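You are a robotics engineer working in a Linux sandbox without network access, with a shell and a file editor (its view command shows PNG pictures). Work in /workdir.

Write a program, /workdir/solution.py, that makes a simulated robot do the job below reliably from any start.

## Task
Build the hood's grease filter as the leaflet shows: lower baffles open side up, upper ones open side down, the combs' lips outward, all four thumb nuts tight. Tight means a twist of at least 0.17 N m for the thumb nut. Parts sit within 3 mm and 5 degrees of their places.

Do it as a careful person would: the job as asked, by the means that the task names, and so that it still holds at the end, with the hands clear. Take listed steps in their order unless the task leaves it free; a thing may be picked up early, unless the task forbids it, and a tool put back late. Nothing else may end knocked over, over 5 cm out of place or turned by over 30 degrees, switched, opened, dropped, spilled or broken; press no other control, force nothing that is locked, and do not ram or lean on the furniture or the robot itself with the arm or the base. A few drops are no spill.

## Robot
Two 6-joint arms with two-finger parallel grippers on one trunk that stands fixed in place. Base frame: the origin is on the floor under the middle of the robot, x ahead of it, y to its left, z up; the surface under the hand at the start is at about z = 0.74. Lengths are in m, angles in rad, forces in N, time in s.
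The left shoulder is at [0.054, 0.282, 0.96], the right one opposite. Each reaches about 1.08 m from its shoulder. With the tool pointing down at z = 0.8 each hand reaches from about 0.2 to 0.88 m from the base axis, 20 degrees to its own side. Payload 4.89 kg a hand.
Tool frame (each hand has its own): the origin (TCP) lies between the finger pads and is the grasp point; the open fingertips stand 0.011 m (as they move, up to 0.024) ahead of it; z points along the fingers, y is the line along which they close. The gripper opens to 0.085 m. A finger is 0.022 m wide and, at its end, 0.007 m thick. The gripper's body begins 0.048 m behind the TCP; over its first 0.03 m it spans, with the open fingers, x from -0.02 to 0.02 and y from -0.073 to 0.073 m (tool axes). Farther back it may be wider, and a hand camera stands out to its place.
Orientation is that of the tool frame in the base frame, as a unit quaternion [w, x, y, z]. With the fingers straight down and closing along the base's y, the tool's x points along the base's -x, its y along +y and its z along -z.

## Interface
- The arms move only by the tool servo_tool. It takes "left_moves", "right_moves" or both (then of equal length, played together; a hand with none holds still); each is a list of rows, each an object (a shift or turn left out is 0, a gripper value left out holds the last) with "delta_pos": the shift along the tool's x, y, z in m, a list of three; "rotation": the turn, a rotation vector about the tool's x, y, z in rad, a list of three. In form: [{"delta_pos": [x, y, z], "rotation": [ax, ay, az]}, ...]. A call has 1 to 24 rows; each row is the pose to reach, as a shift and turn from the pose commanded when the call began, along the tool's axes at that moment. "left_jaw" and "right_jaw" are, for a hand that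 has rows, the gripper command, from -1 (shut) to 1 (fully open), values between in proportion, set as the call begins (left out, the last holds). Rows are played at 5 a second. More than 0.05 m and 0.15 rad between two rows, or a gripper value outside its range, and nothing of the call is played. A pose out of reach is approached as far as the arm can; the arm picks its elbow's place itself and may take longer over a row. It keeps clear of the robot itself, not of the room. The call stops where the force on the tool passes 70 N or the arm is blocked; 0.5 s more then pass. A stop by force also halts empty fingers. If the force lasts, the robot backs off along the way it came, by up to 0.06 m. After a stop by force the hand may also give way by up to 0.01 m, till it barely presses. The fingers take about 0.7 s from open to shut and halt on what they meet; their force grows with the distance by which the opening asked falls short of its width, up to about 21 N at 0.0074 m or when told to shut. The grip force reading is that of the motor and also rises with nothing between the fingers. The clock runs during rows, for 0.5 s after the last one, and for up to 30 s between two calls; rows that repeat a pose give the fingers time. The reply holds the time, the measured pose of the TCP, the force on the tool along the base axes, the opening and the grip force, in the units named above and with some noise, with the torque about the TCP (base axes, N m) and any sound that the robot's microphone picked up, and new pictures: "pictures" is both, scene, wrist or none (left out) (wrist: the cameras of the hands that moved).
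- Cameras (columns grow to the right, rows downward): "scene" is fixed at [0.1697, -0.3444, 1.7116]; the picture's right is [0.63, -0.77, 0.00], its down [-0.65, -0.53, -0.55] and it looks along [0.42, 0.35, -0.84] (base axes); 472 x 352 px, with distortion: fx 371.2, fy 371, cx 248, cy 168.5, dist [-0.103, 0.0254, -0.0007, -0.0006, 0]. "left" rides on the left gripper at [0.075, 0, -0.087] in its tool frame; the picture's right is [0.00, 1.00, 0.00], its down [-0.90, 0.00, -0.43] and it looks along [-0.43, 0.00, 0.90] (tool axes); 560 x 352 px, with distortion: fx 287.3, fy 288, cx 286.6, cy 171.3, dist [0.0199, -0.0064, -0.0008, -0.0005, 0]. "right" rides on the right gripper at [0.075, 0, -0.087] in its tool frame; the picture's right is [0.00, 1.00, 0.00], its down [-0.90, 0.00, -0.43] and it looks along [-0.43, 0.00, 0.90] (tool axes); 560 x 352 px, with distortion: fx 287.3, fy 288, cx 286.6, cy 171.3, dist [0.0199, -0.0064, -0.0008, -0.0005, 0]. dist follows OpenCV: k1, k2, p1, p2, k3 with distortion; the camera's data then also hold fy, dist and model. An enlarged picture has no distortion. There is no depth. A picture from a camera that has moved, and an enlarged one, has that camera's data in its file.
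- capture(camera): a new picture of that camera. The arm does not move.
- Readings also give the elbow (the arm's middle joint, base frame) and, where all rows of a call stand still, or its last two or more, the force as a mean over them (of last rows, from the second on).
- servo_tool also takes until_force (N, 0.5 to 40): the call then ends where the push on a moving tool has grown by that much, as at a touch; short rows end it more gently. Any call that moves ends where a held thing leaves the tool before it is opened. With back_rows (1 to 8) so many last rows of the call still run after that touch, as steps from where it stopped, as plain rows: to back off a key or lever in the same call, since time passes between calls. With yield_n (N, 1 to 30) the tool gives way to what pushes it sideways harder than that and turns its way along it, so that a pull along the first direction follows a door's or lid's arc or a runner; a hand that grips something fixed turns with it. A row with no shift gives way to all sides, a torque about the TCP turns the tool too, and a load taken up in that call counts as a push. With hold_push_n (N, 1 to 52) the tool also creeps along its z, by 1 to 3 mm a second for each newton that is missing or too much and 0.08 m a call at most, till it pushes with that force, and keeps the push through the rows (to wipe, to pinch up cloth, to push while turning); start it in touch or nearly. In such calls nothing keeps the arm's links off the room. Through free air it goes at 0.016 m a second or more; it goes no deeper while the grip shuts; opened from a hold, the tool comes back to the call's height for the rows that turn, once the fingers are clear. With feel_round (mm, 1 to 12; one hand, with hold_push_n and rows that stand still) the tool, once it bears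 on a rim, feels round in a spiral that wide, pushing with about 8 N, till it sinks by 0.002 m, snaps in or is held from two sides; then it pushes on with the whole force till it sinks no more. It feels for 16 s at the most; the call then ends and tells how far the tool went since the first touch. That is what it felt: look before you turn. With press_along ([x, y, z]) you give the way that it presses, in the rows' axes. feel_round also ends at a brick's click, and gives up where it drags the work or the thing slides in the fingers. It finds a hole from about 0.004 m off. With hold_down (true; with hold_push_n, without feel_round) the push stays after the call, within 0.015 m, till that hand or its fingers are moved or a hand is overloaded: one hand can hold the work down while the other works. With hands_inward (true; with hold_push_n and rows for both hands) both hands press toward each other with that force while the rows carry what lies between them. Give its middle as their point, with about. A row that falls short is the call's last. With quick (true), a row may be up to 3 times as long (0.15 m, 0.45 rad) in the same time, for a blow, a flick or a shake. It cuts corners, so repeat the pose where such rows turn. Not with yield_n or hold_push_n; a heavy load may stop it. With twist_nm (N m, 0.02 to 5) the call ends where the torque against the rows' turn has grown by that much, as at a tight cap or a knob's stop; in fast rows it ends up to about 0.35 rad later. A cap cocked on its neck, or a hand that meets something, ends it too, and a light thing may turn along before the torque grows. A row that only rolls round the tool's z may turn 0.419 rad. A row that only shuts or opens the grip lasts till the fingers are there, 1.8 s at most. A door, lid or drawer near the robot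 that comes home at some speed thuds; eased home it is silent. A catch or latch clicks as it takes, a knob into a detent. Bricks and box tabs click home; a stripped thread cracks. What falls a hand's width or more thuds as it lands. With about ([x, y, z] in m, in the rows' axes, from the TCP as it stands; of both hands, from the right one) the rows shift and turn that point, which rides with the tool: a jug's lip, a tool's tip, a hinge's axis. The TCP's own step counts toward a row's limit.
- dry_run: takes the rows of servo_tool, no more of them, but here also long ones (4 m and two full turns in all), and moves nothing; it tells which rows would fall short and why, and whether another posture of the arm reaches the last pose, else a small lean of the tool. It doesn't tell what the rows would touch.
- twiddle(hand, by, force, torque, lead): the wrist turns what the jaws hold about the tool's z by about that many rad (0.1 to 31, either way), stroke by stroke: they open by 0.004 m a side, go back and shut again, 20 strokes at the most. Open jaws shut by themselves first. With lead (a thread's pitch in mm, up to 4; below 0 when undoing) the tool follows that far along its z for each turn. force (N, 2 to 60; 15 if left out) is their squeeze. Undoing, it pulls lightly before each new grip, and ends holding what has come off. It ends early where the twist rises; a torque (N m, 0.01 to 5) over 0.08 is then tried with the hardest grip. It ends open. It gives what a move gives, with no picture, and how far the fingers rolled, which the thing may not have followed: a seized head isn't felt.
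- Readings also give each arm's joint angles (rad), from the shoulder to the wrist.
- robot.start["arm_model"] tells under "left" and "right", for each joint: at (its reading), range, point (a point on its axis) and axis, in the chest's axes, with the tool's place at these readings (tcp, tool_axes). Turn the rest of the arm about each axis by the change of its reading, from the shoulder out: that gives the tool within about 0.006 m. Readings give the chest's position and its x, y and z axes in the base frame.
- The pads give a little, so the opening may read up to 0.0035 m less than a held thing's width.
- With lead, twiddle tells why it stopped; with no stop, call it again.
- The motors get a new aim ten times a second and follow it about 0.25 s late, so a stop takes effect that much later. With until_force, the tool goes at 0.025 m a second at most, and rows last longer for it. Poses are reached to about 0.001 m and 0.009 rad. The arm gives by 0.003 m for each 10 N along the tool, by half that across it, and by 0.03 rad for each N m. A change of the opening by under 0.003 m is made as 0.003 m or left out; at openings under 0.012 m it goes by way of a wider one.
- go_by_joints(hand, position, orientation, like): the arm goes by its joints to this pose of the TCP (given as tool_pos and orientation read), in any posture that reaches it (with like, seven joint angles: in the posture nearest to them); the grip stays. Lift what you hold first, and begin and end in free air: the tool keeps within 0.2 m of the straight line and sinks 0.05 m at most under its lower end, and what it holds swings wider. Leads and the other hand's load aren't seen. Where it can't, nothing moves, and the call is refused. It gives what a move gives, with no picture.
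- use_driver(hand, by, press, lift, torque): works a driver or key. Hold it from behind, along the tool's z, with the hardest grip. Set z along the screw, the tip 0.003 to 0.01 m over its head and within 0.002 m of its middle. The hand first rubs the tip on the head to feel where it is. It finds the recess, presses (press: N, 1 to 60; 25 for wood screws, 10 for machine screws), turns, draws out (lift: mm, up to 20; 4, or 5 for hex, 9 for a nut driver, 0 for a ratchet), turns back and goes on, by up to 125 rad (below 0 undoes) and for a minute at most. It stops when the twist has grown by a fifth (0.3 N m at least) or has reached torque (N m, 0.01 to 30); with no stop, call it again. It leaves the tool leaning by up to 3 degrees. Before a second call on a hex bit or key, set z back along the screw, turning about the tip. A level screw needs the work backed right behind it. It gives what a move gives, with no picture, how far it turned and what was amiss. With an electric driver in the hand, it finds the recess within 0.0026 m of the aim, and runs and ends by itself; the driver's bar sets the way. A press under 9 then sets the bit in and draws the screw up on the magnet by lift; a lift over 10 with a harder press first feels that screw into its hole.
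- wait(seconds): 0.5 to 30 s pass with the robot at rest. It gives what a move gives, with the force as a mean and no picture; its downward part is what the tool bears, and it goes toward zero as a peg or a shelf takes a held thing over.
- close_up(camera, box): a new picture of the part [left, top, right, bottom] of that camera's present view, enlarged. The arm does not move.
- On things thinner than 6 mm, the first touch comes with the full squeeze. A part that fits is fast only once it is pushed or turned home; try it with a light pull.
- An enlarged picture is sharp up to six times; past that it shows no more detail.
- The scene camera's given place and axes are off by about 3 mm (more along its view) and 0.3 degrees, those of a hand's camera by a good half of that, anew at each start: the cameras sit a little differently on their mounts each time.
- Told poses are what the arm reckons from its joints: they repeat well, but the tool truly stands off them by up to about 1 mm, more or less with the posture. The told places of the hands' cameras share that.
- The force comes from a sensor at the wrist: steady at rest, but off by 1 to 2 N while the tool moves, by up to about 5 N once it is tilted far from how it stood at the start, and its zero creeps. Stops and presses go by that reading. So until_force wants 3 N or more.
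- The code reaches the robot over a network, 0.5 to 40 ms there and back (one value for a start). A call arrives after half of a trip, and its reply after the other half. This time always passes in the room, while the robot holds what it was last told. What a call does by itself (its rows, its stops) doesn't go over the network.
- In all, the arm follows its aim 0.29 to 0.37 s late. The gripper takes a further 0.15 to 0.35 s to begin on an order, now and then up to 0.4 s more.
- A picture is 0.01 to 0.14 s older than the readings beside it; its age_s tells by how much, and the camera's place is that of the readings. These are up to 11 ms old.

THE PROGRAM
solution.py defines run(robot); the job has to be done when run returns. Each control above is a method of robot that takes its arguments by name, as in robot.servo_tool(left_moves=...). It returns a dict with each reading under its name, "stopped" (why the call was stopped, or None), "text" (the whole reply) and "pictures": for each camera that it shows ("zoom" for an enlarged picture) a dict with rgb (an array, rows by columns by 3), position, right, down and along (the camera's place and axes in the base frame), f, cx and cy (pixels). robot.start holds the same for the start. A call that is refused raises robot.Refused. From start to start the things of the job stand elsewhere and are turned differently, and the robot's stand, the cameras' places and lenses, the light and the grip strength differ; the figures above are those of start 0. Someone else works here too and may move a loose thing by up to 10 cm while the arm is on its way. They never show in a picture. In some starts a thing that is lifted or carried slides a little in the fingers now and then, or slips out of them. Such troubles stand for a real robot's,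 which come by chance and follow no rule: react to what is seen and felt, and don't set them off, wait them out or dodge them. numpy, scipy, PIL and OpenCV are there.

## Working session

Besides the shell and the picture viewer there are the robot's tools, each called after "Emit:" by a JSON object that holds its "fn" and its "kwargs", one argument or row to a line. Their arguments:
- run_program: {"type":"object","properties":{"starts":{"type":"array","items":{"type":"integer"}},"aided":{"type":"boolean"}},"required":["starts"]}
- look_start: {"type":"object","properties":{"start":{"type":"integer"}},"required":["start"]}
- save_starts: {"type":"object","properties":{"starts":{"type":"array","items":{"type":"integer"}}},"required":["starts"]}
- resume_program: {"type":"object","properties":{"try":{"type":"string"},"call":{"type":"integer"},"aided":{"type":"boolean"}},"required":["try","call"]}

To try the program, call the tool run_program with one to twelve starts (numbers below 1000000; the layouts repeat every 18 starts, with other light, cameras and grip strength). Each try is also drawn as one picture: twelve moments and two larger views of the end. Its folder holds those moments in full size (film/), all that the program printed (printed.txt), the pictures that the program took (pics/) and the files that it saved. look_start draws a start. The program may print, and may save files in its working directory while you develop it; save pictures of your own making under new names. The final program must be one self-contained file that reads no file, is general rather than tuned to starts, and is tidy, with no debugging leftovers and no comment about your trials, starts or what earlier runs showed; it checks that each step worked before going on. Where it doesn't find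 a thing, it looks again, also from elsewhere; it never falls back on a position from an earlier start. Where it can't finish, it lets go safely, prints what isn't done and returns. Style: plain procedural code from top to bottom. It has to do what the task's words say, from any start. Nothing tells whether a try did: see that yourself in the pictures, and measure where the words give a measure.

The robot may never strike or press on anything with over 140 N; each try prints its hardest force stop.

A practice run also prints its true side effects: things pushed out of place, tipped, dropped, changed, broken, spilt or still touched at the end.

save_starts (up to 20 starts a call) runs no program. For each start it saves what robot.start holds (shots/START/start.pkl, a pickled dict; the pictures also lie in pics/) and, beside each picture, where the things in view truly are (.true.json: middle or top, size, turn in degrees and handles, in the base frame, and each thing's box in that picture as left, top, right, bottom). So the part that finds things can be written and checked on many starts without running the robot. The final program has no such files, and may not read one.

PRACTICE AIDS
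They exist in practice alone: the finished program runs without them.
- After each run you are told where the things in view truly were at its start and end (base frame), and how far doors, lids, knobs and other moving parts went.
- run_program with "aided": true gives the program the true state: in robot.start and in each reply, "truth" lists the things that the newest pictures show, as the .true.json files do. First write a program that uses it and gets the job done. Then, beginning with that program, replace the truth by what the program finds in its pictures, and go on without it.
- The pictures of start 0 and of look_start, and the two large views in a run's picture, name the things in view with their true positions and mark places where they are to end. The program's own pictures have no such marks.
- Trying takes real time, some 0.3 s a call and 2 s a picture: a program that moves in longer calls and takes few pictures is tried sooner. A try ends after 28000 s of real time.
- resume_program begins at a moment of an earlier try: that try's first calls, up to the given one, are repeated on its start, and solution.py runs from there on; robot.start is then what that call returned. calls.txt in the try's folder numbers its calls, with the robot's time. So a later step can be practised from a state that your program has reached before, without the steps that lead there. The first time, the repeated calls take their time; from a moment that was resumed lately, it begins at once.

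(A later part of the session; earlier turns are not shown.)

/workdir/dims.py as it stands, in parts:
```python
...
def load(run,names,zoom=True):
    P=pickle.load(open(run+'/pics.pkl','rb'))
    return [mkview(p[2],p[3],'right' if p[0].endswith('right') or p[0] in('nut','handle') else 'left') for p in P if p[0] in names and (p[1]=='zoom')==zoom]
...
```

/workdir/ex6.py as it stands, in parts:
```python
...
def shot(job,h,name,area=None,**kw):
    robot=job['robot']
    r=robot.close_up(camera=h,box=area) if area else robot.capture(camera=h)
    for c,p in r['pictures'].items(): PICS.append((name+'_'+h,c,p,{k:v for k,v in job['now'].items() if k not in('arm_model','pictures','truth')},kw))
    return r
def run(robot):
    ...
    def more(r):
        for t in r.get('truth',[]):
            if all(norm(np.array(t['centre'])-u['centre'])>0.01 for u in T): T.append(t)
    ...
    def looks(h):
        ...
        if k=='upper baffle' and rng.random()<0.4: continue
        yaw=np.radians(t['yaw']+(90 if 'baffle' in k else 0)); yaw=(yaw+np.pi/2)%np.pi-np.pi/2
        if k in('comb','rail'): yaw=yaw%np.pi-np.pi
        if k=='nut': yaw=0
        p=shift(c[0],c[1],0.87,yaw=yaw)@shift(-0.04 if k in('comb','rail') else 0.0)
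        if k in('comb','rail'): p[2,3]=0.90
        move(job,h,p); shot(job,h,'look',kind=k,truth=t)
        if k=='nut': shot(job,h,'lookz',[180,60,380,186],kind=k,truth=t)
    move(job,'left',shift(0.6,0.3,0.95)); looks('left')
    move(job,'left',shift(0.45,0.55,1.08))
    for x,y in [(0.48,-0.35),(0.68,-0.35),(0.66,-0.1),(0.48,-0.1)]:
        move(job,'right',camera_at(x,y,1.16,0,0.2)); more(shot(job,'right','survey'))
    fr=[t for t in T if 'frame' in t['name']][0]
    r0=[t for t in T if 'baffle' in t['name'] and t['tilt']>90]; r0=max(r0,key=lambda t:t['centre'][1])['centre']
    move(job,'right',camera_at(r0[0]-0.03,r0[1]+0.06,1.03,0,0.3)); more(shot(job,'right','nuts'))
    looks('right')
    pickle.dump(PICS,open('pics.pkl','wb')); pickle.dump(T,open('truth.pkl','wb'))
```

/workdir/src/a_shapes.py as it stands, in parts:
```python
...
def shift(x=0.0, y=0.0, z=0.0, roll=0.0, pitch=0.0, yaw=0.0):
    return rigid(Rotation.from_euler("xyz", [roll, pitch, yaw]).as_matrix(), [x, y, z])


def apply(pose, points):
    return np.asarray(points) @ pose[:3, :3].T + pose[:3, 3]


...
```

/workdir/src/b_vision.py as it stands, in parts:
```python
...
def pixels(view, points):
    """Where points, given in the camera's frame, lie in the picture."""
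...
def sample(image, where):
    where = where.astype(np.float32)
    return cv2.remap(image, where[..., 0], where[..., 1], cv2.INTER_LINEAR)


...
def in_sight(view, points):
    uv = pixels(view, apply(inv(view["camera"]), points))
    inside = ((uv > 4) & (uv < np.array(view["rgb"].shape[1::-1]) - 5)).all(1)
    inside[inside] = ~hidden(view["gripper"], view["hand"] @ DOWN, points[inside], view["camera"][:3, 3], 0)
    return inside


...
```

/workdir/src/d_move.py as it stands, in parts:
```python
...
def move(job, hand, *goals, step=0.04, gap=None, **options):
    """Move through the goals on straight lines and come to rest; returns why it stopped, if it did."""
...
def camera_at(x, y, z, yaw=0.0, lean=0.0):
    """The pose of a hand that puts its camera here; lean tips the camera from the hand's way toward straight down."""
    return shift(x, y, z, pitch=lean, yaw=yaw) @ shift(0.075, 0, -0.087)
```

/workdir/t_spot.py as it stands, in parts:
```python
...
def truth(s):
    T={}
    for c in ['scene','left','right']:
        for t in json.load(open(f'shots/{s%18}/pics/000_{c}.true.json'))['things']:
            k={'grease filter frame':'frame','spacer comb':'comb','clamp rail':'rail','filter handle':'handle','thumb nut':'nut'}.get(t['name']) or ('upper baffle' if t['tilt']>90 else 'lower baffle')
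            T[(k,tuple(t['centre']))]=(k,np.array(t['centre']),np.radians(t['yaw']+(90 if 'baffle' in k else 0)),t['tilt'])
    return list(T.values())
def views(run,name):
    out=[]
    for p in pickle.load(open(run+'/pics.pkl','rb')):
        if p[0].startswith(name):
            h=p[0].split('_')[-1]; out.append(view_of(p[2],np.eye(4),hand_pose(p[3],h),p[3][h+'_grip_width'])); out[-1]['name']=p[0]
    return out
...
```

Emit:
{"fn": "run_program", "kwargs": {
  "starts": [0,1,2,3,5,10,12,13,14,15,16,17],
  "aided": true
}}

```text
start 0: the program ran to its end; ended at 58 s after 52 calls; force stops 0; side effects: none; picture: runs/008_start0/film.png
truly, at the start (base frame, m): grease filter frame middle [0.66, 0.13, 0.771], turned -90.0 degrees; baffle middle [0.616, 0.637, 0.753], turned -131.0 degrees; baffle middle [0.654, 0.517, 0.756], turned -87.0 degrees; baffle middle [0.657, 0.457, 0.756], turned -87.0 degrees; baffle middle [0.66, 0.397, 0.756], turned -87.0 degrees; baffle middle [0.663, 0.338, 0.756], turned -87.0 degrees; baffle middle [0.665, -0.117, 0.756], turned 90.0 degrees; baffle middle [0.665, -0.179, 0.756], turned 90.0 degrees; baffle middle [0.665, -0.241, 0.756], turned 90.0 degrees; baffle middle [0.665, -0.303, 0.756], turned 90.0 degrees; spacer comb middle [0.79, 0.464, 0.766], turned 93.0 degrees; clamp rail middle [0.807, 0.131, 0.76], turned -90.0 degrees; filter handle middle [0.665, -0.362, 0.767], turned 0.0 degrees; spacer comb middle [0.851, 0.467, 0.766], turned -87.0 degrees; clamp rail middle [0.863, 0.131, 0.76], turned -90.0 degrees; filter handle middle [0.665, -0.416, 0.767], turned 0.0 degrees
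truly, at the end (base frame, m): grease filter frame middle [0.66, 0.13, 0.771], turned -90.0 degrees; baffle middle [0.616, 0.637, 0.753], turned -131.0 degrees; baffle middle [0.654, 0.517, 0.756], turned -87.0 degrees; baffle middle [0.657, 0.457, 0.756], turned -87.0 degrees; baffle middle [0.66, 0.397, 0.756], turned -87.0 degrees; baffle middle [0.663, 0.338, 0.756], turned -87.0 degrees; baffle middle [0.665, -0.117, 0.756], turned 90.0 degrees; baffle middle [0.665, -0.179, 0.756], turned 90.0 degrees; baffle middle [0.665, -0.241, 0.756], turned 90.0 degrees; baffle middle [0.665, -0.303, 0.756], turned 90.0 degrees; spacer comb middle [0.79, 0.464, 0.766], turned 93.0 degrees; clamp rail middle [0.807, 0.131, 0.76], turned -90.0 degrees; filter handle middle [0.665, -0.362, 0.767], turned 0.0 degrees; spacer comb middle [0.851, 0.467, 0.766], turned -87.0 degrees; clamp rail middle [0.863, 0.131, 0.76], turned -90.0 degrees; filter handle middle [0.665, -0.416, 0.767], turned 0.0 degrees

start 1: the program ran to its end; ended at 55 s after 49 calls; force stops 0; side effects: none; picture: runs/008_start1/film.png
truly, at the start (base frame, m): grease filter frame middle [0.604, 0.033, 0.771], turned -92.0 degrees; baffle middle [0.505, 0.548, 0.748], turned 103.0 degrees; baffle middle [0.615, 0.406, 0.756], turned -90.0 degrees; baffle middle [0.541, 0.342, 0.756], turned 95.0 degrees; baffle middle [0.601, 0.281, 0.756], turned 83.0 degrees; baffle middle [0.615, 0.226, 0.756], turned -90.0 degrees; baffle middle [0.615, -0.217, 0.756], turned 90.0 degrees; baffle middle [0.615, -0.279, 0.756], turned 90.0 degrees; baffle middle [0.615, -0.341, 0.756], turned 90.0 degrees; baffle middle [0.615, -0.403, 0.756], turned 90.0 degrees; spacer comb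 middle [0.748, 0.346, 0.766], turned 90.0 degrees; clamp rail middle [0.757, 0.031, 0.76], turned -90.0 degrees; filter handle middle [0.615, -0.462, 0.767], turned 0.0 degrees; spacer comb middle [0.81, 0.346, 0.766], turned -90.0 degrees; clamp rail middle [0.813, 0.031, 0.76], turned -90.0 degrees; filter handle middle [0.615, -0.516, 0.767], turned 0.0 degrees
truly, at the end (base frame, m): grease filter frame middle [0.604, 0.033, 0.771], turned -92.0 degrees; baffle middle [0.505, 0.548, 0.748], turned 103.0 degrees; baffle middle [0.615, 0.406, 0.756], turned -90.0 degrees; baffle middle [0.541, 0.342, 0.756], turned 95.0 degrees; baffle middle [0.601, 0.281, 0.756], turned 83.0 degrees; baffle middle [0.615, 0.226, 0.756], turned -90.0 degrees; baffle middle [0.615, -0.217, 0.756], turned 90.0 degrees; baffle middle [0.615, -0.279, 0.756], turned 90.0 degrees; baffle middle [0.615, -0.341, 0.756], turned 90.0 degrees; baffle middle [0.615, -0.403, 0.756], turned 90.0 degrees; spacer comb middle [0.748, 0.346, 0.766], turned 90.0 degrees; clamp rail middle [0.757, 0.031, 0.76], turned -90.0 degrees; filter handle middle [0.615, -0.462, 0.767], turned 0.0 degrees; spacer comb middle [0.81, 0.346, 0.766], turned -90.0 degrees; clamp rail middle [0.813, 0.031, 0.76], turned -90.0 degrees; filter handle middle [0.615, -0.516, 0.767], turned 0.0 degrees

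start 2: the program ran to its end; ended at 55 s after 49 calls; force stops 0; side effects: none; picture: runs/008_start2/film.png
truly, at the start (base frame, m): grease filter frame middle [0.662, 0.117, 0.771], turned -170.0 degrees; baffle middle [0.645, 0.639, 0.748], turned -72.0 degrees; baffle middle [0.703, 0.496, 0.756], turned -90.0 degrees; baffle middle [0.703, 0.436, 0.756], turned -90.0 degrees; baffle middle [0.703, 0.376, 0.756], turned -90.0 degrees; baffle middle [0.654, 0.307, 0.756], turned -116.0 degrees; baffle middle [0.695, -0.12, 0.756], turned 85.0 degrees; baffle middle [0.69, -0.182, 0.756], turned 85.0 degrees; baffle middle [0.684, -0.244, 0.756], turned 85.0 degrees; baffle middle [0.679, -0.306, 0.756], turned 85.0 degrees; spacer comb middle [0.831, 0.466, 0.766], turned 84.0 degrees; clamp rail middle [0.857, 0.131, 0.76], turned -90.0 degrees; filter handle middle [0.626, -0.372, 0.767], turned 179.0 degrees; spacer comb middle [0.898, 0.437, 0.766], turned -90.0 degrees; clamp rail middle [0.913, 0.131, 0.76], turned -90.0 degrees; filter handle middle [0.67, -0.418, 0.767], turned -5.0 degrees
truly, at the end (base frame, m): grease filter frame middle [0.662, 0.117, 0.771], turned -170.0 degrees; baffle middle [0.645, 0.639, 0.748], turned -72.0 degrees; baffle middle [0.703, 0.496, 0.756], turned -90.0 degrees; baffle middle [0.703, 0.436, 0.756], turned -90.0 degrees; baffle middle [0.703, 0.376, 0.756], turned -90.0 degrees; baffle middle [0.654, 0.307, 0.756], turned -116.0 degrees; baffle middle [0.695, -0.12, 0.756], turned 85.0 degrees; baffle middle [0.69, -0.182, 0.756], turned 85.0 degrees; baffle middle [0.684, -0.244, 0.756], turned 85.0 degrees; baffle middle [0.679, -0.306, 0.756], turned 85.0 degrees; spacer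 comb middle [0.831, 0.466, 0.766], turned 84.0 degrees; clamp rail middle [0.857, 0.131, 0.76], turned -90.0 degrees; filter handle middle [0.626, -0.372, 0.767], turned 179.0 degrees; spacer comb middle [0.898, 0.437, 0.766], turned -90.0 degrees; clamp rail middle [0.913, 0.131, 0.76], turned -90.0 degrees; filter handle middle [0.67, -0.418, 0.767], turned -5.0 degrees

start 3: the program ran to its end; ended at 56 s after 52 calls; force stops 0; side effects: none; picture: runs/008_start3/film.png
truly, at the start (base frame, m): grease filter frame middle [0.58, 0.084, 0.771], turned -8.0 degrees; baffle middle [0.577, 0.599, 0.748], turned 130.0 degrees; baffle middle [0.665, 0.456, 0.756], turned -90.0 degrees; baffle middle [0.648, 0.393, 0.756], turned 84.0 degrees; baffle middle [0.665, 0.336, 0.756], turned -90.0 degrees; baffle middle [0.639, 0.268, 0.756], turned 85.0 degrees; baffle middle [0.665, -0.167, 0.756], turned 90.0 degrees; baffle middle [0.665, -0.229, 0.756], turned 90.0 degrees; baffle middle [0.665, -0.291, 0.756], turned 90.0 degrees; baffle middle [0.665, -0.353, 0.756], turned 90.0 degrees; spacer comb middle [0.798, 0.396, 0.766], turned 90.0 degrees; clamp rail middle [0.807, 0.081, 0.76], turned -90.0 degrees; filter handle middle [0.665, -0.412, 0.767], turned 0.0 degrees; spacer comb middle [0.86, 0.396, 0.766], turned -90.0 degrees; clamp rail middle [0.863, 0.081, 0.76], turned -90.0 degrees; filter handle middle [0.557, -0.469, 0.766], turned -175.0 degrees
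truly, at the end (base frame, m): grease filter frame middle [0.58, 0.084, 0.771], turned -8.0 degrees; baffle middle [0.577, 0.599, 0.748], turned 130.0 degrees; baffle middle [0.665, 0.456, 0.756], turned -90.0 degrees; baffle middle [0.648, 0.393, 0.756], turned 84.0 degrees; baffle middle [0.665, 0.336, 0.756], turned -90.0 degrees; baffle middle [0.639, 0.268, 0.756], turned 85.0 degrees; baffle middle [0.665, -0.167, 0.756], turned 90.0 degrees; baffle middle [0.665, -0.229, 0.756], turned 90.0 degrees; baffle middle [0.665, -0.291, 0.756], turned 90.0 degrees; baffle middle [0.665, -0.353, 0.756], turned 90.0 degrees; spacer comb middle [0.798, 0.396, 0.766], turned 90.0 degrees; clamp rail middle [0.807, 0.081, 0.76], turned -90.0 degrees; filter handle middle [0.665, -0.412, 0.767], turned 0.0 degrees; spacer comb middle [0.86, 0.396, 0.766], turned -90.0 degrees; clamp rail middle [0.863, 0.081, 0.76], turned -90.0 degrees; filter handle middle [0.557, -0.469, 0.766], turned -175.0 degrees

start 5: the program ran to its end; ended at 55 s after 49 calls; force stops 0; side effects: none; picture: runs/008_start5/film.png
truly, at the start (base frame, m): grease filter frame middle [0.545, 0.174, 0.771], turned 8.0 degrees; baffle middle [0.496, 0.653, 0.748], turned 102.0 degrees; baffle middle [0.615, 0.506, 0.756], turned -90.0 degrees; baffle middle [0.615, 0.446, 0.756], turned -90.0 degrees; baffle middle [0.615, 0.386, 0.756], turned -90.0 degrees; baffle middle [0.615, 0.326, 0.756], turned -90.0 degrees; baffle middle [0.596, -0.12, 0.756], turned 92.0 degrees; baffle middle [0.599, -0.182, 0.756], turned 92.0 degrees; baffle middle [0.601, -0.244, 0.756], turned 92.0 degrees; baffle middle [0.604, -0.306, 0.756], turned 92.0 degrees; spacer comb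 middle [0.748, 0.446, 0.766], turned 90.0 degrees; clamp rail middle [0.757, 0.131, 0.76], turned -90.0 degrees; filter handle middle [0.606, -0.365, 0.767], turned 2.0 degrees; spacer comb middle [0.794, 0.452, 0.766], turned 93.0 degrees; clamp rail middle [0.813, 0.131, 0.76], turned -90.0 degrees; filter handle middle [0.526, -0.437, 0.767], turned 20.0 degrees
truly, at the end (base frame, m): grease filter frame middle [0.545, 0.174, 0.771], turned 8.0 degrees; baffle middle [0.496, 0.653, 0.748], turned 102.0 degrees; baffle middle [0.615, 0.506, 0.756], turned -90.0 degrees; baffle middle [0.615, 0.446, 0.756], turned -90.0 degrees; baffle middle [0.615, 0.386, 0.756], turned -90.0 degrees; baffle middle [0.615, 0.326, 0.756], turned -90.0 degrees; baffle middle [0.596, -0.12, 0.756], turned 92.0 degrees; baffle middle [0.599, -0.182, 0.756], turned 92.0 degrees; baffle middle [0.601, -0.244, 0.756], turned 92.0 degrees; baffle middle [0.604, -0.306, 0.756], turned 92.0 degrees; spacer comb middle [0.748, 0.446, 0.766], turned 90.0 degrees; clamp rail middle [0.757, 0.131, 0.76], turned -90.0 degrees; filter handle middle [0.606, -0.365, 0.767], turned 2.0 degrees; spacer comb middle [0.794, 0.452, 0.766], turned 93.0 degrees; clamp rail middle [0.813, 0.131, 0.76], turned -90.0 degrees; filter handle middle [0.526, -0.437, 0.767], turned 20.0 degrees

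start 10: the program ran to its end; ended at 54 s after 49 calls; force stops 0; side effects: none; picture: runs/008_start10/film.png
truly, at the start (base frame, m): grease filter frame middle [0.588, 0.179, 0.771], turned -92.0 degrees; baffle middle [0.591, 0.696, 0.748], turned 115.0 degrees; baffle middle [0.607, 0.591, 0.756], turned -81.0 degrees; baffle middle [0.615, 0.496, 0.756], turned -90.0 degrees; baffle middle [0.615, 0.436, 0.756], turned -90.0 degrees; baffle middle [0.615, 0.376, 0.756], turned -90.0 degrees; baffle middle [0.62, -0.068, 0.756], turned 86.0 degrees; baffle middle [0.615, -0.13, 0.756], turned 86.0 degrees; baffle middle [0.611, -0.192, 0.756], turned 86.0 degrees; baffle middle [0.606, -0.254, 0.756], turned 86.0 degrees; spacer comb middle [0.753, 0.518, 0.766], turned -83.0 degrees; clamp rail middle [0.757, 0.181, 0.76], turned -90.0 degrees; filter handle middle [0.602, -0.313, 0.767], turned -4.0 degrees; spacer comb middle [0.81, 0.496, 0.766], turned -90.0 degrees; clamp rail middle [0.813, 0.181, 0.76], turned -90.0 degrees; filter handle middle [0.598, -0.367, 0.767], turned -4.0 degrees
truly, at the end (base frame, m): grease filter frame middle [0.588, 0.179, 0.771], turned -92.0 degrees; baffle middle [0.591, 0.696, 0.748], turned 115.0 degrees; baffle middle [0.607, 0.591, 0.756], turned -81.0 degrees; baffle middle [0.615, 0.496, 0.756], turned -90.0 degrees; baffle middle [0.615, 0.436, 0.756], turned -90.0 degrees; baffle middle [0.615, 0.376, 0.756], turned -90.0 degrees; baffle middle [0.62, -0.068, 0.756], turned 86.0 degrees; baffle middle [0.615, -0.13, 0.756], turned 86.0 degrees; baffle middle [0.611, -0.192, 0.756], turned 86.0 degrees; baffle middle [0.606, -0.254, 0.756], turned 86.0 degrees; spacer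 comb middle [0.753, 0.518, 0.766], turned -83.0 degrees; clamp rail middle [0.757, 0.181, 0.76], turned -90.0 degrees; filter handle middle [0.602, -0.313, 0.767], turned -4.0 degrees; spacer comb middle [0.81, 0.496, 0.766], turned -90.0 degrees; clamp rail middle [0.813, 0.181, 0.76], turned -90.0 degrees; filter handle middle [0.598, -0.367, 0.767], turned -4.0 degrees

start 12: the program ran to its end; ended at 59 s after 52 calls; force stops 0; side effects: none; picture: runs/008_start12/film.png
truly, at the start (base frame, m): grease filter frame middle [0.607, 0.132, 0.771], turned -90.0 degrees; baffle middle [0.51, 0.644, 0.748], turned 115.0 degrees; baffle middle [0.615, 0.506, 0.756], turned -90.0 degrees; baffle middle [0.615, 0.446, 0.756], turned -90.0 degrees; baffle middle [0.615, 0.386, 0.756], turned -90.0 degrees; baffle middle [0.631, 0.321, 0.756], turned 75.0 degrees; baffle middle [0.614, -0.122, 0.756], turned 91.0 degrees; baffle middle [0.615, -0.184, 0.756], turned 91.0 degrees; baffle middle [0.617, -0.246, 0.756], turned 91.0 degrees; baffle middle [0.618, -0.308, 0.756], turned 91.0 degrees; spacer comb middle [0.748, 0.446, 0.766], turned 90.0 degrees; clamp rail middle [0.757, 0.131, 0.76], turned -90.0 degrees; filter handle middle [0.619, -0.367, 0.767], turned 1.0 degrees; spacer comb middle [0.81, 0.446, 0.766], turned -90.0 degrees; clamp rail middle [0.813, 0.131, 0.76], turned -90.0 degrees; filter handle middle [0.62, -0.421, 0.767], turned 1.0 degrees
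truly, at the end (base frame, m): grease filter frame middle [0.607, 0.132, 0.771], turned -90.0 degrees; baffle middle [0.51, 0.644, 0.748], turned 115.0 degrees; baffle middle [0.615, 0.506, 0.756], turned -90.0 degrees; baffle middle [0.615, 0.446, 0.756], turned -90.0 degrees; baffle middle [0.615, 0.386, 0.756], turned -90.0 degrees; baffle middle [0.631, 0.321, 0.756], turned 75.0 degrees; baffle middle [0.614, -0.122, 0.756], turned 91.0 degrees; baffle middle [0.615, -0.184, 0.756], turned 91.0 degrees; baffle middle [0.617, -0.246, 0.756], turned 91.0 degrees; baffle middle [0.618, -0.308, 0.756], turned 91.0 degrees; spacer comb middle [0.748, 0.446, 0.766], turned 90.0 degrees; clamp rail middle [0.757, 0.131, 0.76], turned -90.0 degrees; filter handle middle [0.619, -0.367, 0.767], turned 1.0 degrees; spacer comb middle [0.81, 0.446, 0.766], turned -90.0 degrees; clamp rail middle [0.813, 0.131, 0.76], turned -90.0 degrees; filter handle middle [0.62, -0.421, 0.767], turned 1.0 degrees

start 13: the program ran to its end; ended at 55 s after 49 calls; force stops 0; side effects: none; picture: runs/008_start13/film.png
truly, at the start (base frame, m): grease filter frame middle [0.63, 0.135, 0.771], turned -87.0 degrees; baffle middle [0.67, 0.66, 0.748], turned -61.0 degrees; baffle middle [0.56, 0.501, 0.756], turned -84.0 degrees; baffle middle [0.665, 0.446, 0.756], turned -90.0 degrees; baffle middle [0.665, 0.386, 0.756], turned -90.0 degrees; baffle middle [0.665, 0.326, 0.756], turned -90.0 degrees; baffle middle [0.659, -0.115, 0.756], turned 91.0 degrees; baffle middle [0.66, -0.177, 0.756], turned 91.0 degrees; baffle middle [0.661, -0.239, 0.756], turned 91.0 degrees; baffle middle [0.662, -0.301, 0.756], turned 91.0 degrees; spacer comb middle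 [0.807, 0.435, 0.766], turned 93.0 degrees; clamp rail middle [0.807, 0.131, 0.76], turned -90.0 degrees; filter handle middle [0.663, -0.36, 0.767], turned 1.0 degrees; spacer comb middle [0.86, 0.446, 0.766], turned -90.0 degrees; clamp rail middle [0.863, 0.131, 0.76], turned -90.0 degrees; filter handle middle [0.627, -0.411, 0.767], turned 173.0 degrees
truly, at the end (base frame, m): grease filter frame middle [0.63, 0.135, 0.771], turned -87.0 degrees; baffle middle [0.67, 0.66, 0.748], turned -61.0 degrees; baffle middle [0.56, 0.501, 0.756], turned -84.0 degrees; baffle middle [0.665, 0.446, 0.756], turned -90.0 degrees; baffle middle [0.665, 0.386, 0.756], turned -90.0 degrees; baffle middle [0.665, 0.326, 0.756], turned -90.0 degrees; baffle middle [0.659, -0.115, 0.756], turned 91.0 degrees; baffle middle [0.66, -0.177, 0.756], turned 91.0 degrees; baffle middle [0.661, -0.239, 0.756], turned 91.0 degrees; baffle middle [0.662, -0.301, 0.756], turned 91.0 degrees; spacer comb middle [0.807, 0.435, 0.766], turned 93.0 degrees; clamp rail middle [0.807, 0.131, 0.76], turned -90.0 degrees; filter handle middle [0.663, -0.36, 0.767], turned 1.0 degrees; spacer comb middle [0.86, 0.446, 0.766], turned -90.0 degrees; clamp rail middle [0.863, 0.131, 0.76], turned -90.0 degrees; filter handle middle [0.627, -0.411, 0.767], turned 173.0 degrees

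start 14: the program ran to its end; ended at 58 s after 52 calls; force stops 0; side effects: none; picture: runs/008_start14/film.png
truly, at the start (base frame, m): grease filter frame middle [0.71, 0.18, 0.771], turned -90.0 degrees; baffle middle [0.715, 0.701, 0.752], turned -130.0 degrees; baffle middle [0.715, 0.556, 0.756], turned -90.0 degrees; baffle middle [0.715, 0.496, 0.756], turned -90.0 degrees; baffle middle [0.715, 0.436, 0.756], turned -90.0 degrees; baffle middle [0.715, 0.376, 0.756], turned -90.0 degrees; baffle middle [0.715, -0.067, 0.756], turned 90.0 degrees; baffle middle [0.715, -0.129, 0.756], turned 90.0 degrees; baffle middle [0.715, -0.191, 0.756], turned 90.0 degrees; baffle middle [0.715, -0.253, 0.756], turned 90.0 degrees; spacer comb middle [0.848, 0.496, 0.766], turned 90.0 degrees; clamp rail middle [0.857, 0.181, 0.76], turned -90.0 degrees; filter handle middle [0.715, -0.312, 0.767], turned 0.0 degrees; spacer comb middle [0.91, 0.496, 0.766], turned -90.0 degrees; clamp rail middle [0.913, 0.181, 0.76], turned -90.0 degrees; filter handle middle [0.725, -0.409, 0.759], turned -180.0 degrees
truly, at the end (base frame, m): grease filter frame middle [0.71, 0.18, 0.771], turned -90.0 degrees; baffle middle [0.715, 0.701, 0.752], turned -130.0 degrees; baffle middle [0.715, 0.556, 0.756], turned -90.0 degrees; baffle middle [0.715, 0.496, 0.756], turned -90.0 degrees; baffle middle [0.715, 0.436, 0.756], turned -90.0 degrees; baffle middle [0.715, 0.376, 0.756], turned -90.0 degrees; baffle middle [0.715, -0.067, 0.756], turned 90.0 degrees; baffle middle [0.715, -0.129, 0.756], turned 90.0 degrees; baffle middle [0.715, -0.191, 0.756], turned 90.0 degrees; baffle middle [0.715, -0.253, 0.756], turned 90.0 degrees; spacer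 comb middle [0.848, 0.496, 0.766], turned 90.0 degrees; clamp rail middle [0.857, 0.181, 0.76], turned -90.0 degrees; spacer comb middle [0.91, 0.496, 0.766], turned -90.0 degrees; clamp rail middle [0.913, 0.181, 0.76], turned -90.0 degrees; thumb nut middle [0.635, -0.005, 0.756], turned 180.0 degrees; thumb nut middle [0.688, -0.005, 0.756], turned 180.0 degrees

start 15: the program ran to its end; ended at 55 s after 49 calls; force stops 0; side effects: none; picture: runs/008_start15/film.png
truly, at the start (base frame, m): grease filter frame middle [0.557, 0.142, 0.771], turned 164.0 degrees; baffle middle [0.572, 0.636, 0.753], turned 28.0 degrees; baffle middle [0.546, 0.521, 0.756], turned -89.0 degrees; baffle middle [0.615, 0.446, 0.756], turned -90.0 degrees; baffle middle [0.615, 0.386, 0.756], turned -90.0 degrees; baffle middle [0.615, 0.326, 0.756], turned -90.0 degrees; baffle middle [0.614, -0.122, 0.756], turned 87.0 degrees; baffle middle [0.611, -0.184, 0.756], turned 87.0 degrees; baffle middle [0.608, -0.245, 0.756], turned 87.0 degrees; baffle middle [0.605, -0.307, 0.756], turned 87.0 degrees; spacer comb middle [0.748, 0.446, 0.766], turned 90.0 degrees; clamp rail middle [0.757, 0.131, 0.76], turned -90.0 degrees; filter handle middle [0.603, -0.366, 0.767], turned -3.0 degrees; spacer comb middle [0.81, 0.446, 0.766], turned -90.0 degrees; clamp rail middle [0.813, 0.131, 0.76], turned -90.0 degrees; filter handle middle [0.6, -0.42, 0.767], turned -3.0 degrees
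truly, at the end (base frame, m): grease filter frame middle [0.557, 0.142, 0.771], turned 164.0 degrees; baffle middle [0.572, 0.636, 0.753], turned 28.0 degrees; baffle middle [0.546, 0.521, 0.756], turned -89.0 degrees; baffle middle [0.615, 0.446, 0.756], turned -90.0 degrees; baffle middle [0.615, 0.386, 0.756], turned -90.0 degrees; baffle middle [0.615, 0.326, 0.756], turned -90.0 degrees; baffle middle [0.614, -0.122, 0.756], turned 87.0 degrees; baffle middle [0.611, -0.184, 0.756], turned 87.0 degrees; baffle middle [0.608, -0.245, 0.756], turned 87.0 degrees; baffle middle [0.605, -0.307, 0.756], turned 87.0 degrees; spacer comb middle [0.748, 0.446, 0.766], turned 90.0 degrees; clamp rail middle [0.757, 0.131, 0.76], turned -90.0 degrees; filter handle middle [0.603, -0.366, 0.767], turned -3.0 degrees; spacer comb middle [0.81, 0.446, 0.766], turned -90.0 degrees; clamp rail middle [0.813, 0.131, 0.76], turned -90.0 degrees; filter handle middle [0.6, -0.42, 0.767], turned -3.0 degrees

start 16: the program ran to its end; ended at 57 s after 49 calls; force stops 0; side effects: none; picture: runs/008_start16/film.png
truly, at the start (base frame, m): grease filter frame middle [0.601, 0.135, 0.771], turned -86.0 degrees; baffle middle [0.515, 0.599, 0.753], turned 106.0 degrees; baffle middle [0.615, 0.506, 0.756], turned -90.0 degrees; baffle middle [0.615, 0.446, 0.756], turned -90.0 degrees; baffle middle [0.615, 0.386, 0.756], turned -90.0 degrees; baffle middle [0.615, 0.326, 0.756], turned -90.0 degrees; baffle middle [0.606, -0.117, 0.756], turned 92.0 degrees; baffle middle [0.607, -0.178, 0.756], turned 92.0 degrees; baffle middle [0.609, -0.24, 0.756], turned 92.0 degrees; baffle middle [0.611, -0.302, 0.756], turned 92.0 degrees; spacer comb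 middle [0.744, 0.508, 0.766], turned -87.0 degrees; clamp rail middle [0.757, 0.131, 0.76], turned -90.0 degrees; filter handle middle [0.612, -0.361, 0.767], turned 2.0 degrees; spacer comb middle [0.81, 0.446, 0.766], turned -90.0 degrees; clamp rail middle [0.813, 0.131, 0.76], turned -90.0 degrees; filter handle middle [0.631, -0.456, 0.759], turned -177.0 degrees
truly, at the end (base frame, m): grease filter frame middle [0.601, 0.135, 0.771], turned -86.0 degrees; baffle middle [0.515, 0.599, 0.753], turned 106.0 degrees; baffle middle [0.615, 0.506, 0.756], turned -90.0 degrees; baffle middle [0.615, 0.446, 0.756], turned -90.0 degrees; baffle middle [0.615, 0.386, 0.756], turned -90.0 degrees; baffle middle [0.615, 0.326, 0.756], turned -90.0 degrees; baffle middle [0.606, -0.117, 0.756], turned 92.0 degrees; baffle middle [0.609, -0.24, 0.756], turned 92.0 degrees; baffle middle [0.611, -0.302, 0.756], turned 92.0 degrees; spacer comb middle [0.744, 0.508, 0.766], turned -87.0 degrees; clamp rail middle [0.757, 0.131, 0.76], turned -90.0 degrees; filter handle middle [0.612, -0.361, 0.767], turned 2.0 degrees; spacer comb middle [0.81, 0.446, 0.766], turned -90.0 degrees; clamp rail middle [0.813, 0.131, 0.76], turned -90.0 degrees; filter handle middle [0.631, -0.456, 0.759], turned -177.0 degrees; thumb nut middle [0.701, -0.044, 0.756], turned 23.0 degrees

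start 17: the program ran to its end; ended at 54 s after 49 calls; force stops 0; side effects: none; picture: runs/008_start17/film.png
truly, at the start (base frame, m): grease filter frame middle [0.548, 0.262, 0.771], turned 5.0 degrees; baffle middle [0.615, 0.735, 0.752], turned -117.0 degrees; baffle middle [0.515, 0.614, 0.756], turned -96.0 degrees; baffle middle [0.615, 0.546, 0.756], turned -90.0 degrees; baffle middle [0.614, 0.475, 0.756], turned 92.0 degrees; baffle middle [0.615, 0.426, 0.756], turned -90.0 degrees; baffle middle [0.594, -0.02, 0.756], turned 94.0 degrees; baffle middle [0.598, -0.082, 0.756], turned 94.0 degrees; baffle middle [0.603, -0.143, 0.756], turned 94.0 degrees; baffle middle [0.607, -0.205, 0.756], turned 94.0 degrees; spacer comb middle [0.748, 0.546, 0.766], turned 90.0 degrees; clamp rail middle [0.757, 0.231, 0.76], turned -90.0 degrees; filter handle middle [0.611, -0.264, 0.767], turned 4.0 degrees; spacer comb middle [0.81, 0.546, 0.766], turned -90.0 degrees; clamp rail middle [0.813, 0.231, 0.76], turned -90.0 degrees; filter handle middle [0.615, -0.318, 0.767], turned 4.0 degrees
truly, at the end (base frame, m): grease filter frame middle [0.548, 0.262, 0.771], turned 5.0 degrees; baffle middle [0.615, 0.735, 0.752], turned -117.0 degrees; baffle middle [0.515, 0.614, 0.756], turned -96.0 degrees; baffle middle [0.615, 0.546, 0.756], turned -90.0 degrees; baffle middle [0.614, 0.475, 0.756], turned 92.0 degrees; baffle middle [0.615, 0.426, 0.756], turned -90.0 degrees; baffle middle [0.594, -0.02, 0.756], turned 94.0 degrees; baffle middle [0.598, -0.082, 0.756], turned 94.0 degrees; baffle middle [0.603, -0.143, 0.756], turned 94.0 degrees; baffle middle [0.607, -0.205, 0.756], turned 94.0 degrees; spacer comb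 middle [0.748, 0.546, 0.766], turned 90.0 degrees; clamp rail middle [0.757, 0.231, 0.76], turned -90.0 degrees; filter handle middle [0.611, -0.264, 0.767], turned 4.0 degrees; spacer comb middle [0.81, 0.546, 0.766], turned -90.0 degrees; clamp rail middle [0.813, 0.231, 0.76], turned -90.0 degrees; filter handle middle [0.615, -0.318, 0.767], turned 4.0 degrees
```

```bash
cd /workdir; cat runs/008_start*/printed.txt | head; cat > t_col.py <<'E'
from t_spot import *
import glob
for run in sorted(glob.glob('runs/008_start*')):
    s=int(run.split('start')[1]); T=truth(s)
    for h in ('left','right'):
        vs=views(run,'survey_'+h)
        def col(pts):
            out=[]
            for v in vs:
                P=np.array(pts); k=in_sight(v,P)
                if k.any():
                    lg=np.log(cv2.GaussianBlur(v['rgb'],(0,0),0.8)+12)
                    out.append(sample(lg,pixels(v,apply(inv(v['camera']),P[k]))[None])[0])
            if not out: return '      -        '
            o=np.vstack(out); a=o[:,0]-o[:,1]; b=o[:,1]-o[:,2]
            return f'{np.median(a):5.2f},{np.median(b):5.2f},{np.exp(np.median(o[:,1])):3.0f}'
        fr=[t for t in T if t[0]=='frame'][0]
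        def along(kind,dz,L,dy=0): return [t[1]+[np.cos(t[2])*u,np.sin(t[2])*u+dy,dz] for t in T if t[0] in kind for u in np.linspace(-L,L,9)]
        sg=1 if h=='left' else -1
        print(s,h[0],'wood',col([[0.44+0.01*i,fr[1][1]+sg*0.03*j,0.74] for i in range(2) for j in range(5,12)]),'board',col(along(['upper baffle'],-0.008,0.07,0.031) if h=='right' else along(['lower baffle'],-0.008,0.07,0.03)),
          'baf',col(along(['lower baffle'],-0.007,0.07) if h=='left' else along(['upper baffle'],0.008,0.07)),'comb',col(along(['comb'],0,0.1)),'red',col(along(['handle'],0.019,0.03)),'frame',col([apply(shift(*fr[1][:2],0.743,yaw=fr[2]),[[a*0.122,u,0]])[0] for a in(-1,1) for u in np.linspace(-.05,.05,5)]))
E
python3 t_col.py; python3 - <<'E'
import pickle,numpy as np,cv2
ims=[]
for s in (0,1,2,3,5,10,12,13,14,15,16,17):
    P=pickle.load(open(f'/workdir/runs/008_start{s}/pics.pkl','rb'))
    ims.append([p[2]['rgb'] for p in P if p[0].startswith('nuts')][0][:230,60:480])
cv2.imwrite('/workdir/pics/m.png',np.vstack([np.hstack(ims[i:i+3]) for i in range(0,12,3)])[:,:,::-1])
E
```

```text
0 l wood  0.10, 0.19,174 board  0.15, 0.30,164 baf -0.00, 0.02,216 comb  0.01, 0.02, 85 red       -         frame -0.02, 0.01,182
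0 r wood  0.06, 0.14,215 board  0.11, 0.25,187 baf -0.02,-0.03,258 comb       -         red  0.81, 0.02, 99 frame -0.04,-0.03,185
1 l wood  0.12, 0.19,167 board  0.16, 0.28,158 baf  0.02, 0.03,233 comb  0.02, 0.00, 79 red       -         frame -0.01,-0.01,200
1 r wood  0.06, 0.11,193 board  0.11, 0.21,184 baf -0.00,-0.01,255 comb -0.04,-0.07, 79 red  0.82,-0.01,103 frame -0.07,-0.08,186
10 l wood  0.12, 0.16,184 board  0.16, 0.27,175 baf  0.01,-0.00,247 comb  0.02,-0.02, 87 red       -         frame -0.01,-0.03,237
10 r wood  0.11, 0.15,193 board  0.15, 0.25,180 baf -0.00, 0.00,250 comb       -         red  0.86, 0.04,100 frame -0.02,-0.03,153
12 l wood  0.05, 0.13,169 board  0.09, 0.24,153 baf -0.06,-0.05,226 comb -0.05,-0.06, 72 red       -         frame -0.08,-0.06,144
12 r wood  0.14, 0.17,229 board  0.19, 0.29,208 baf  0.00, 0.00,267 comb       -         red  0.91, 0.06,107 frame  0.00,-0.02,184
13 l wood  0.09, 0.14,186 board  0.13, 0.25,175 baf -0.02,-0.02,236 comb -0.01,-0.03, 86 red       -         frame -0.03,-0.03,167
13 r wood  0.06, 0.13,188 board  0.12, 0.25,175 baf -0.04,-0.02,243 comb       -         red  0.83, 0.02, 91 frame -0.05,-0.05,153
14 l wood  0.08, 0.16,193 board  0.14, 0.32,177 baf -0.01, 0.01,234 comb -0.00, 0.02, 86 red       -         frame -0.03,-0.00,233
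14 r wood  0.09, 0.15,212 board  0.16, 0.30,187 baf  0.00, 0.00,266 comb       -         red  0.75, 0.07,114 frame -0.00, 0.00,228
15 l wood  0.08, 0.13,196 board  0.12, 0.24,182 baf -0.02,-0.02,255 comb -0.02,-0.04, 87 red       -         frame -0.05,-0.05,199
15 r wood  0.08, 0.12,216 board  0.12, 0.22,197 baf -0.00,-0.00,266 comb       -         red  0.88, 0.01,102 frame -0.05,-0.07,167
16 l wood  0.12, 0.19,170 board  0.16, 0.31,152 baf  0.00, 0.00,220 comb  0.01, 0.01, 67 red       -         frame -0.01,-0.00,198
16 r wood  0.13, 0.19,172 board  0.17, 0.31,163 baf  0.02, 0.01,249 comb       -         red  0.91, 0.07, 84 frame  0.00,-0.00,150
17 l wood  0.09, 0.23,177 board  0.13, 0.33,170 baf -0.01, 0.05,224 comb -0.01, 0.05, 82 red       -         frame -0.04, 0.03,182
17 r wood  0.08, 0.20,203 board  0.13, 0.32,187 baf -0.00, 0.00,266 comb       -         red  0.68, 0.11,117 frame -0.04, 0.02,163
2 l wood  0.07, 0.14,176 board  0.12, 0.28,167 baf -0.02,-0.00,239 comb -0.02,-0.01, 82 red       -         frame -0.04,-0.04,225
2 r wood  0.04, 0.08,198 board  0.10, 0.23,176 baf -0.01,-0.01,263 comb       -         red  0.88,-0.00, 88 frame -0.06,-0.06,181
3 l wood  0.09, 0.15,189 board  0.12, 0.27,180 baf -0.01,-0.01,250 comb -0.01,-0.02, 99 red       -         frame -0.04,-0.04,222
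3 r wood  0.09, 0.15,206 board  0.14, 0.27,185 baf  0.00, 0.00,255 comb -0.01,-0.02, 83 red  0.83, 0.04,101 frame -0.04,-0.03,192
5 l wood  0.16, 0.22,154 board  0.21, 0.34,141 baf  0.06, 0.04,200 comb  0.07, 0.05, 70 red       -         frame  0.04, 0.03,146
5 r wood  0.11, 0.16,204 board  0.15, 0.29,186 baf -0.00,-0.00,266 comb       -         red  0.86, 0.05,104 frame -0.02,-0.03,166
```

View /workdir/pics/m.png

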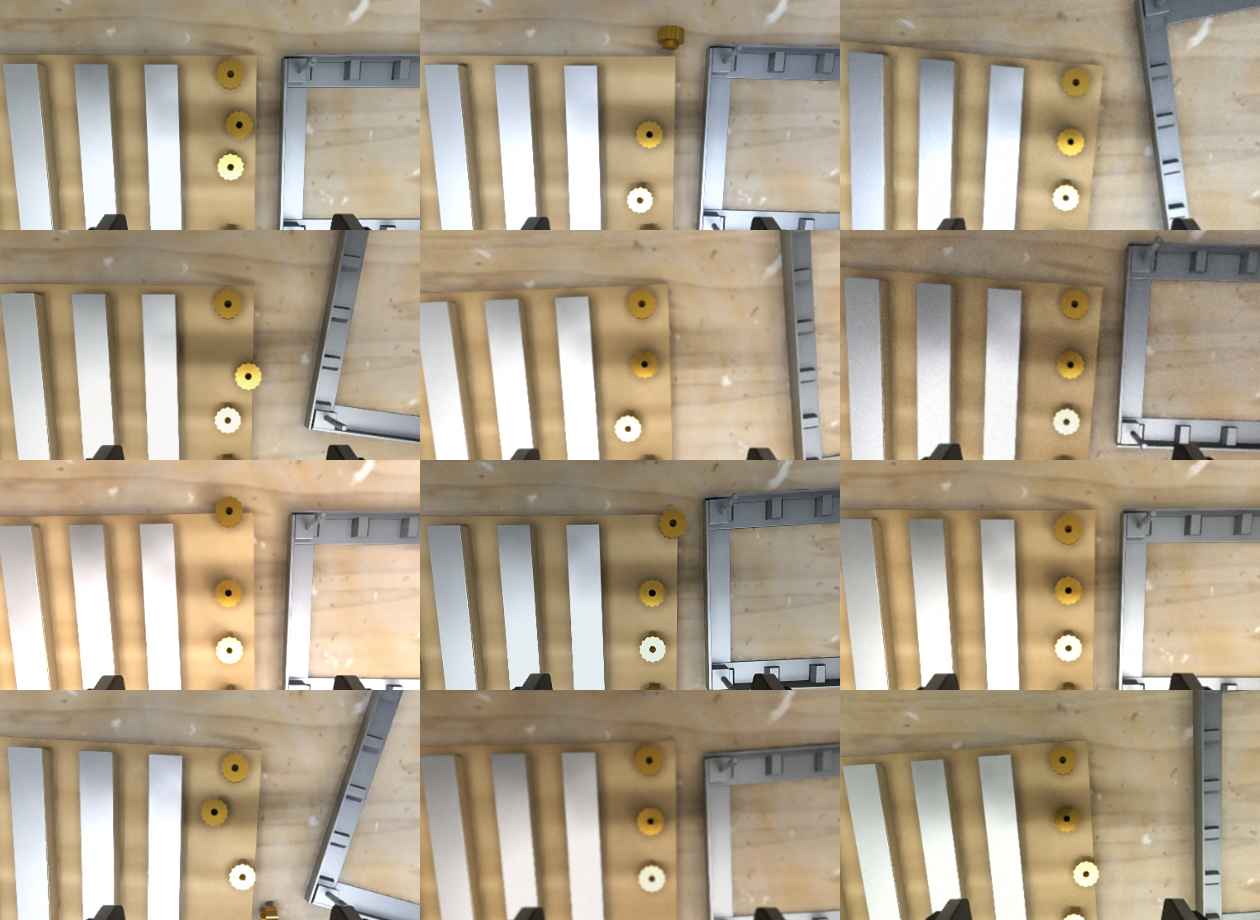

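```bash
cd /workdir; python3 - <<'E'
s=open('ex6.py').read()
s=s.replace("""    looks('right')
""","""    move(job,'right',camera_at(r0[0]+0.03,r0[1]+0.07,1.05,0,0.4)); 
    T=[]
    for b in ([170,0,400,145],[170,110,400,255],[170,200,400,345]): more(shot(job,'right','nuts2',b))
    T=[t for t in T if 'nut' in t['name']]
    print([(t['centre'],t['tilt'],t['yaw'],t['foot_top_z']) for t in T], T[0]['size'])
    for t in T:
        c=t['centre']
        if t['tilt']>3:
          for yaw in (0,-1.57,1.57):
            move(job,'right',shift(c[0],c[1],0.84,yaw=yaw)@shift(-0.01)); shot(job,'right','lying',[215,110,355,198],truth=t)
    looks('right')
""").replace("; looks('left')","")
open('ex7.py','w').write(s)
E
cat src/a_shapes.py src/b_vision.py src/d_move.py ex7.py > solution.py
```

```text
(no output)
```

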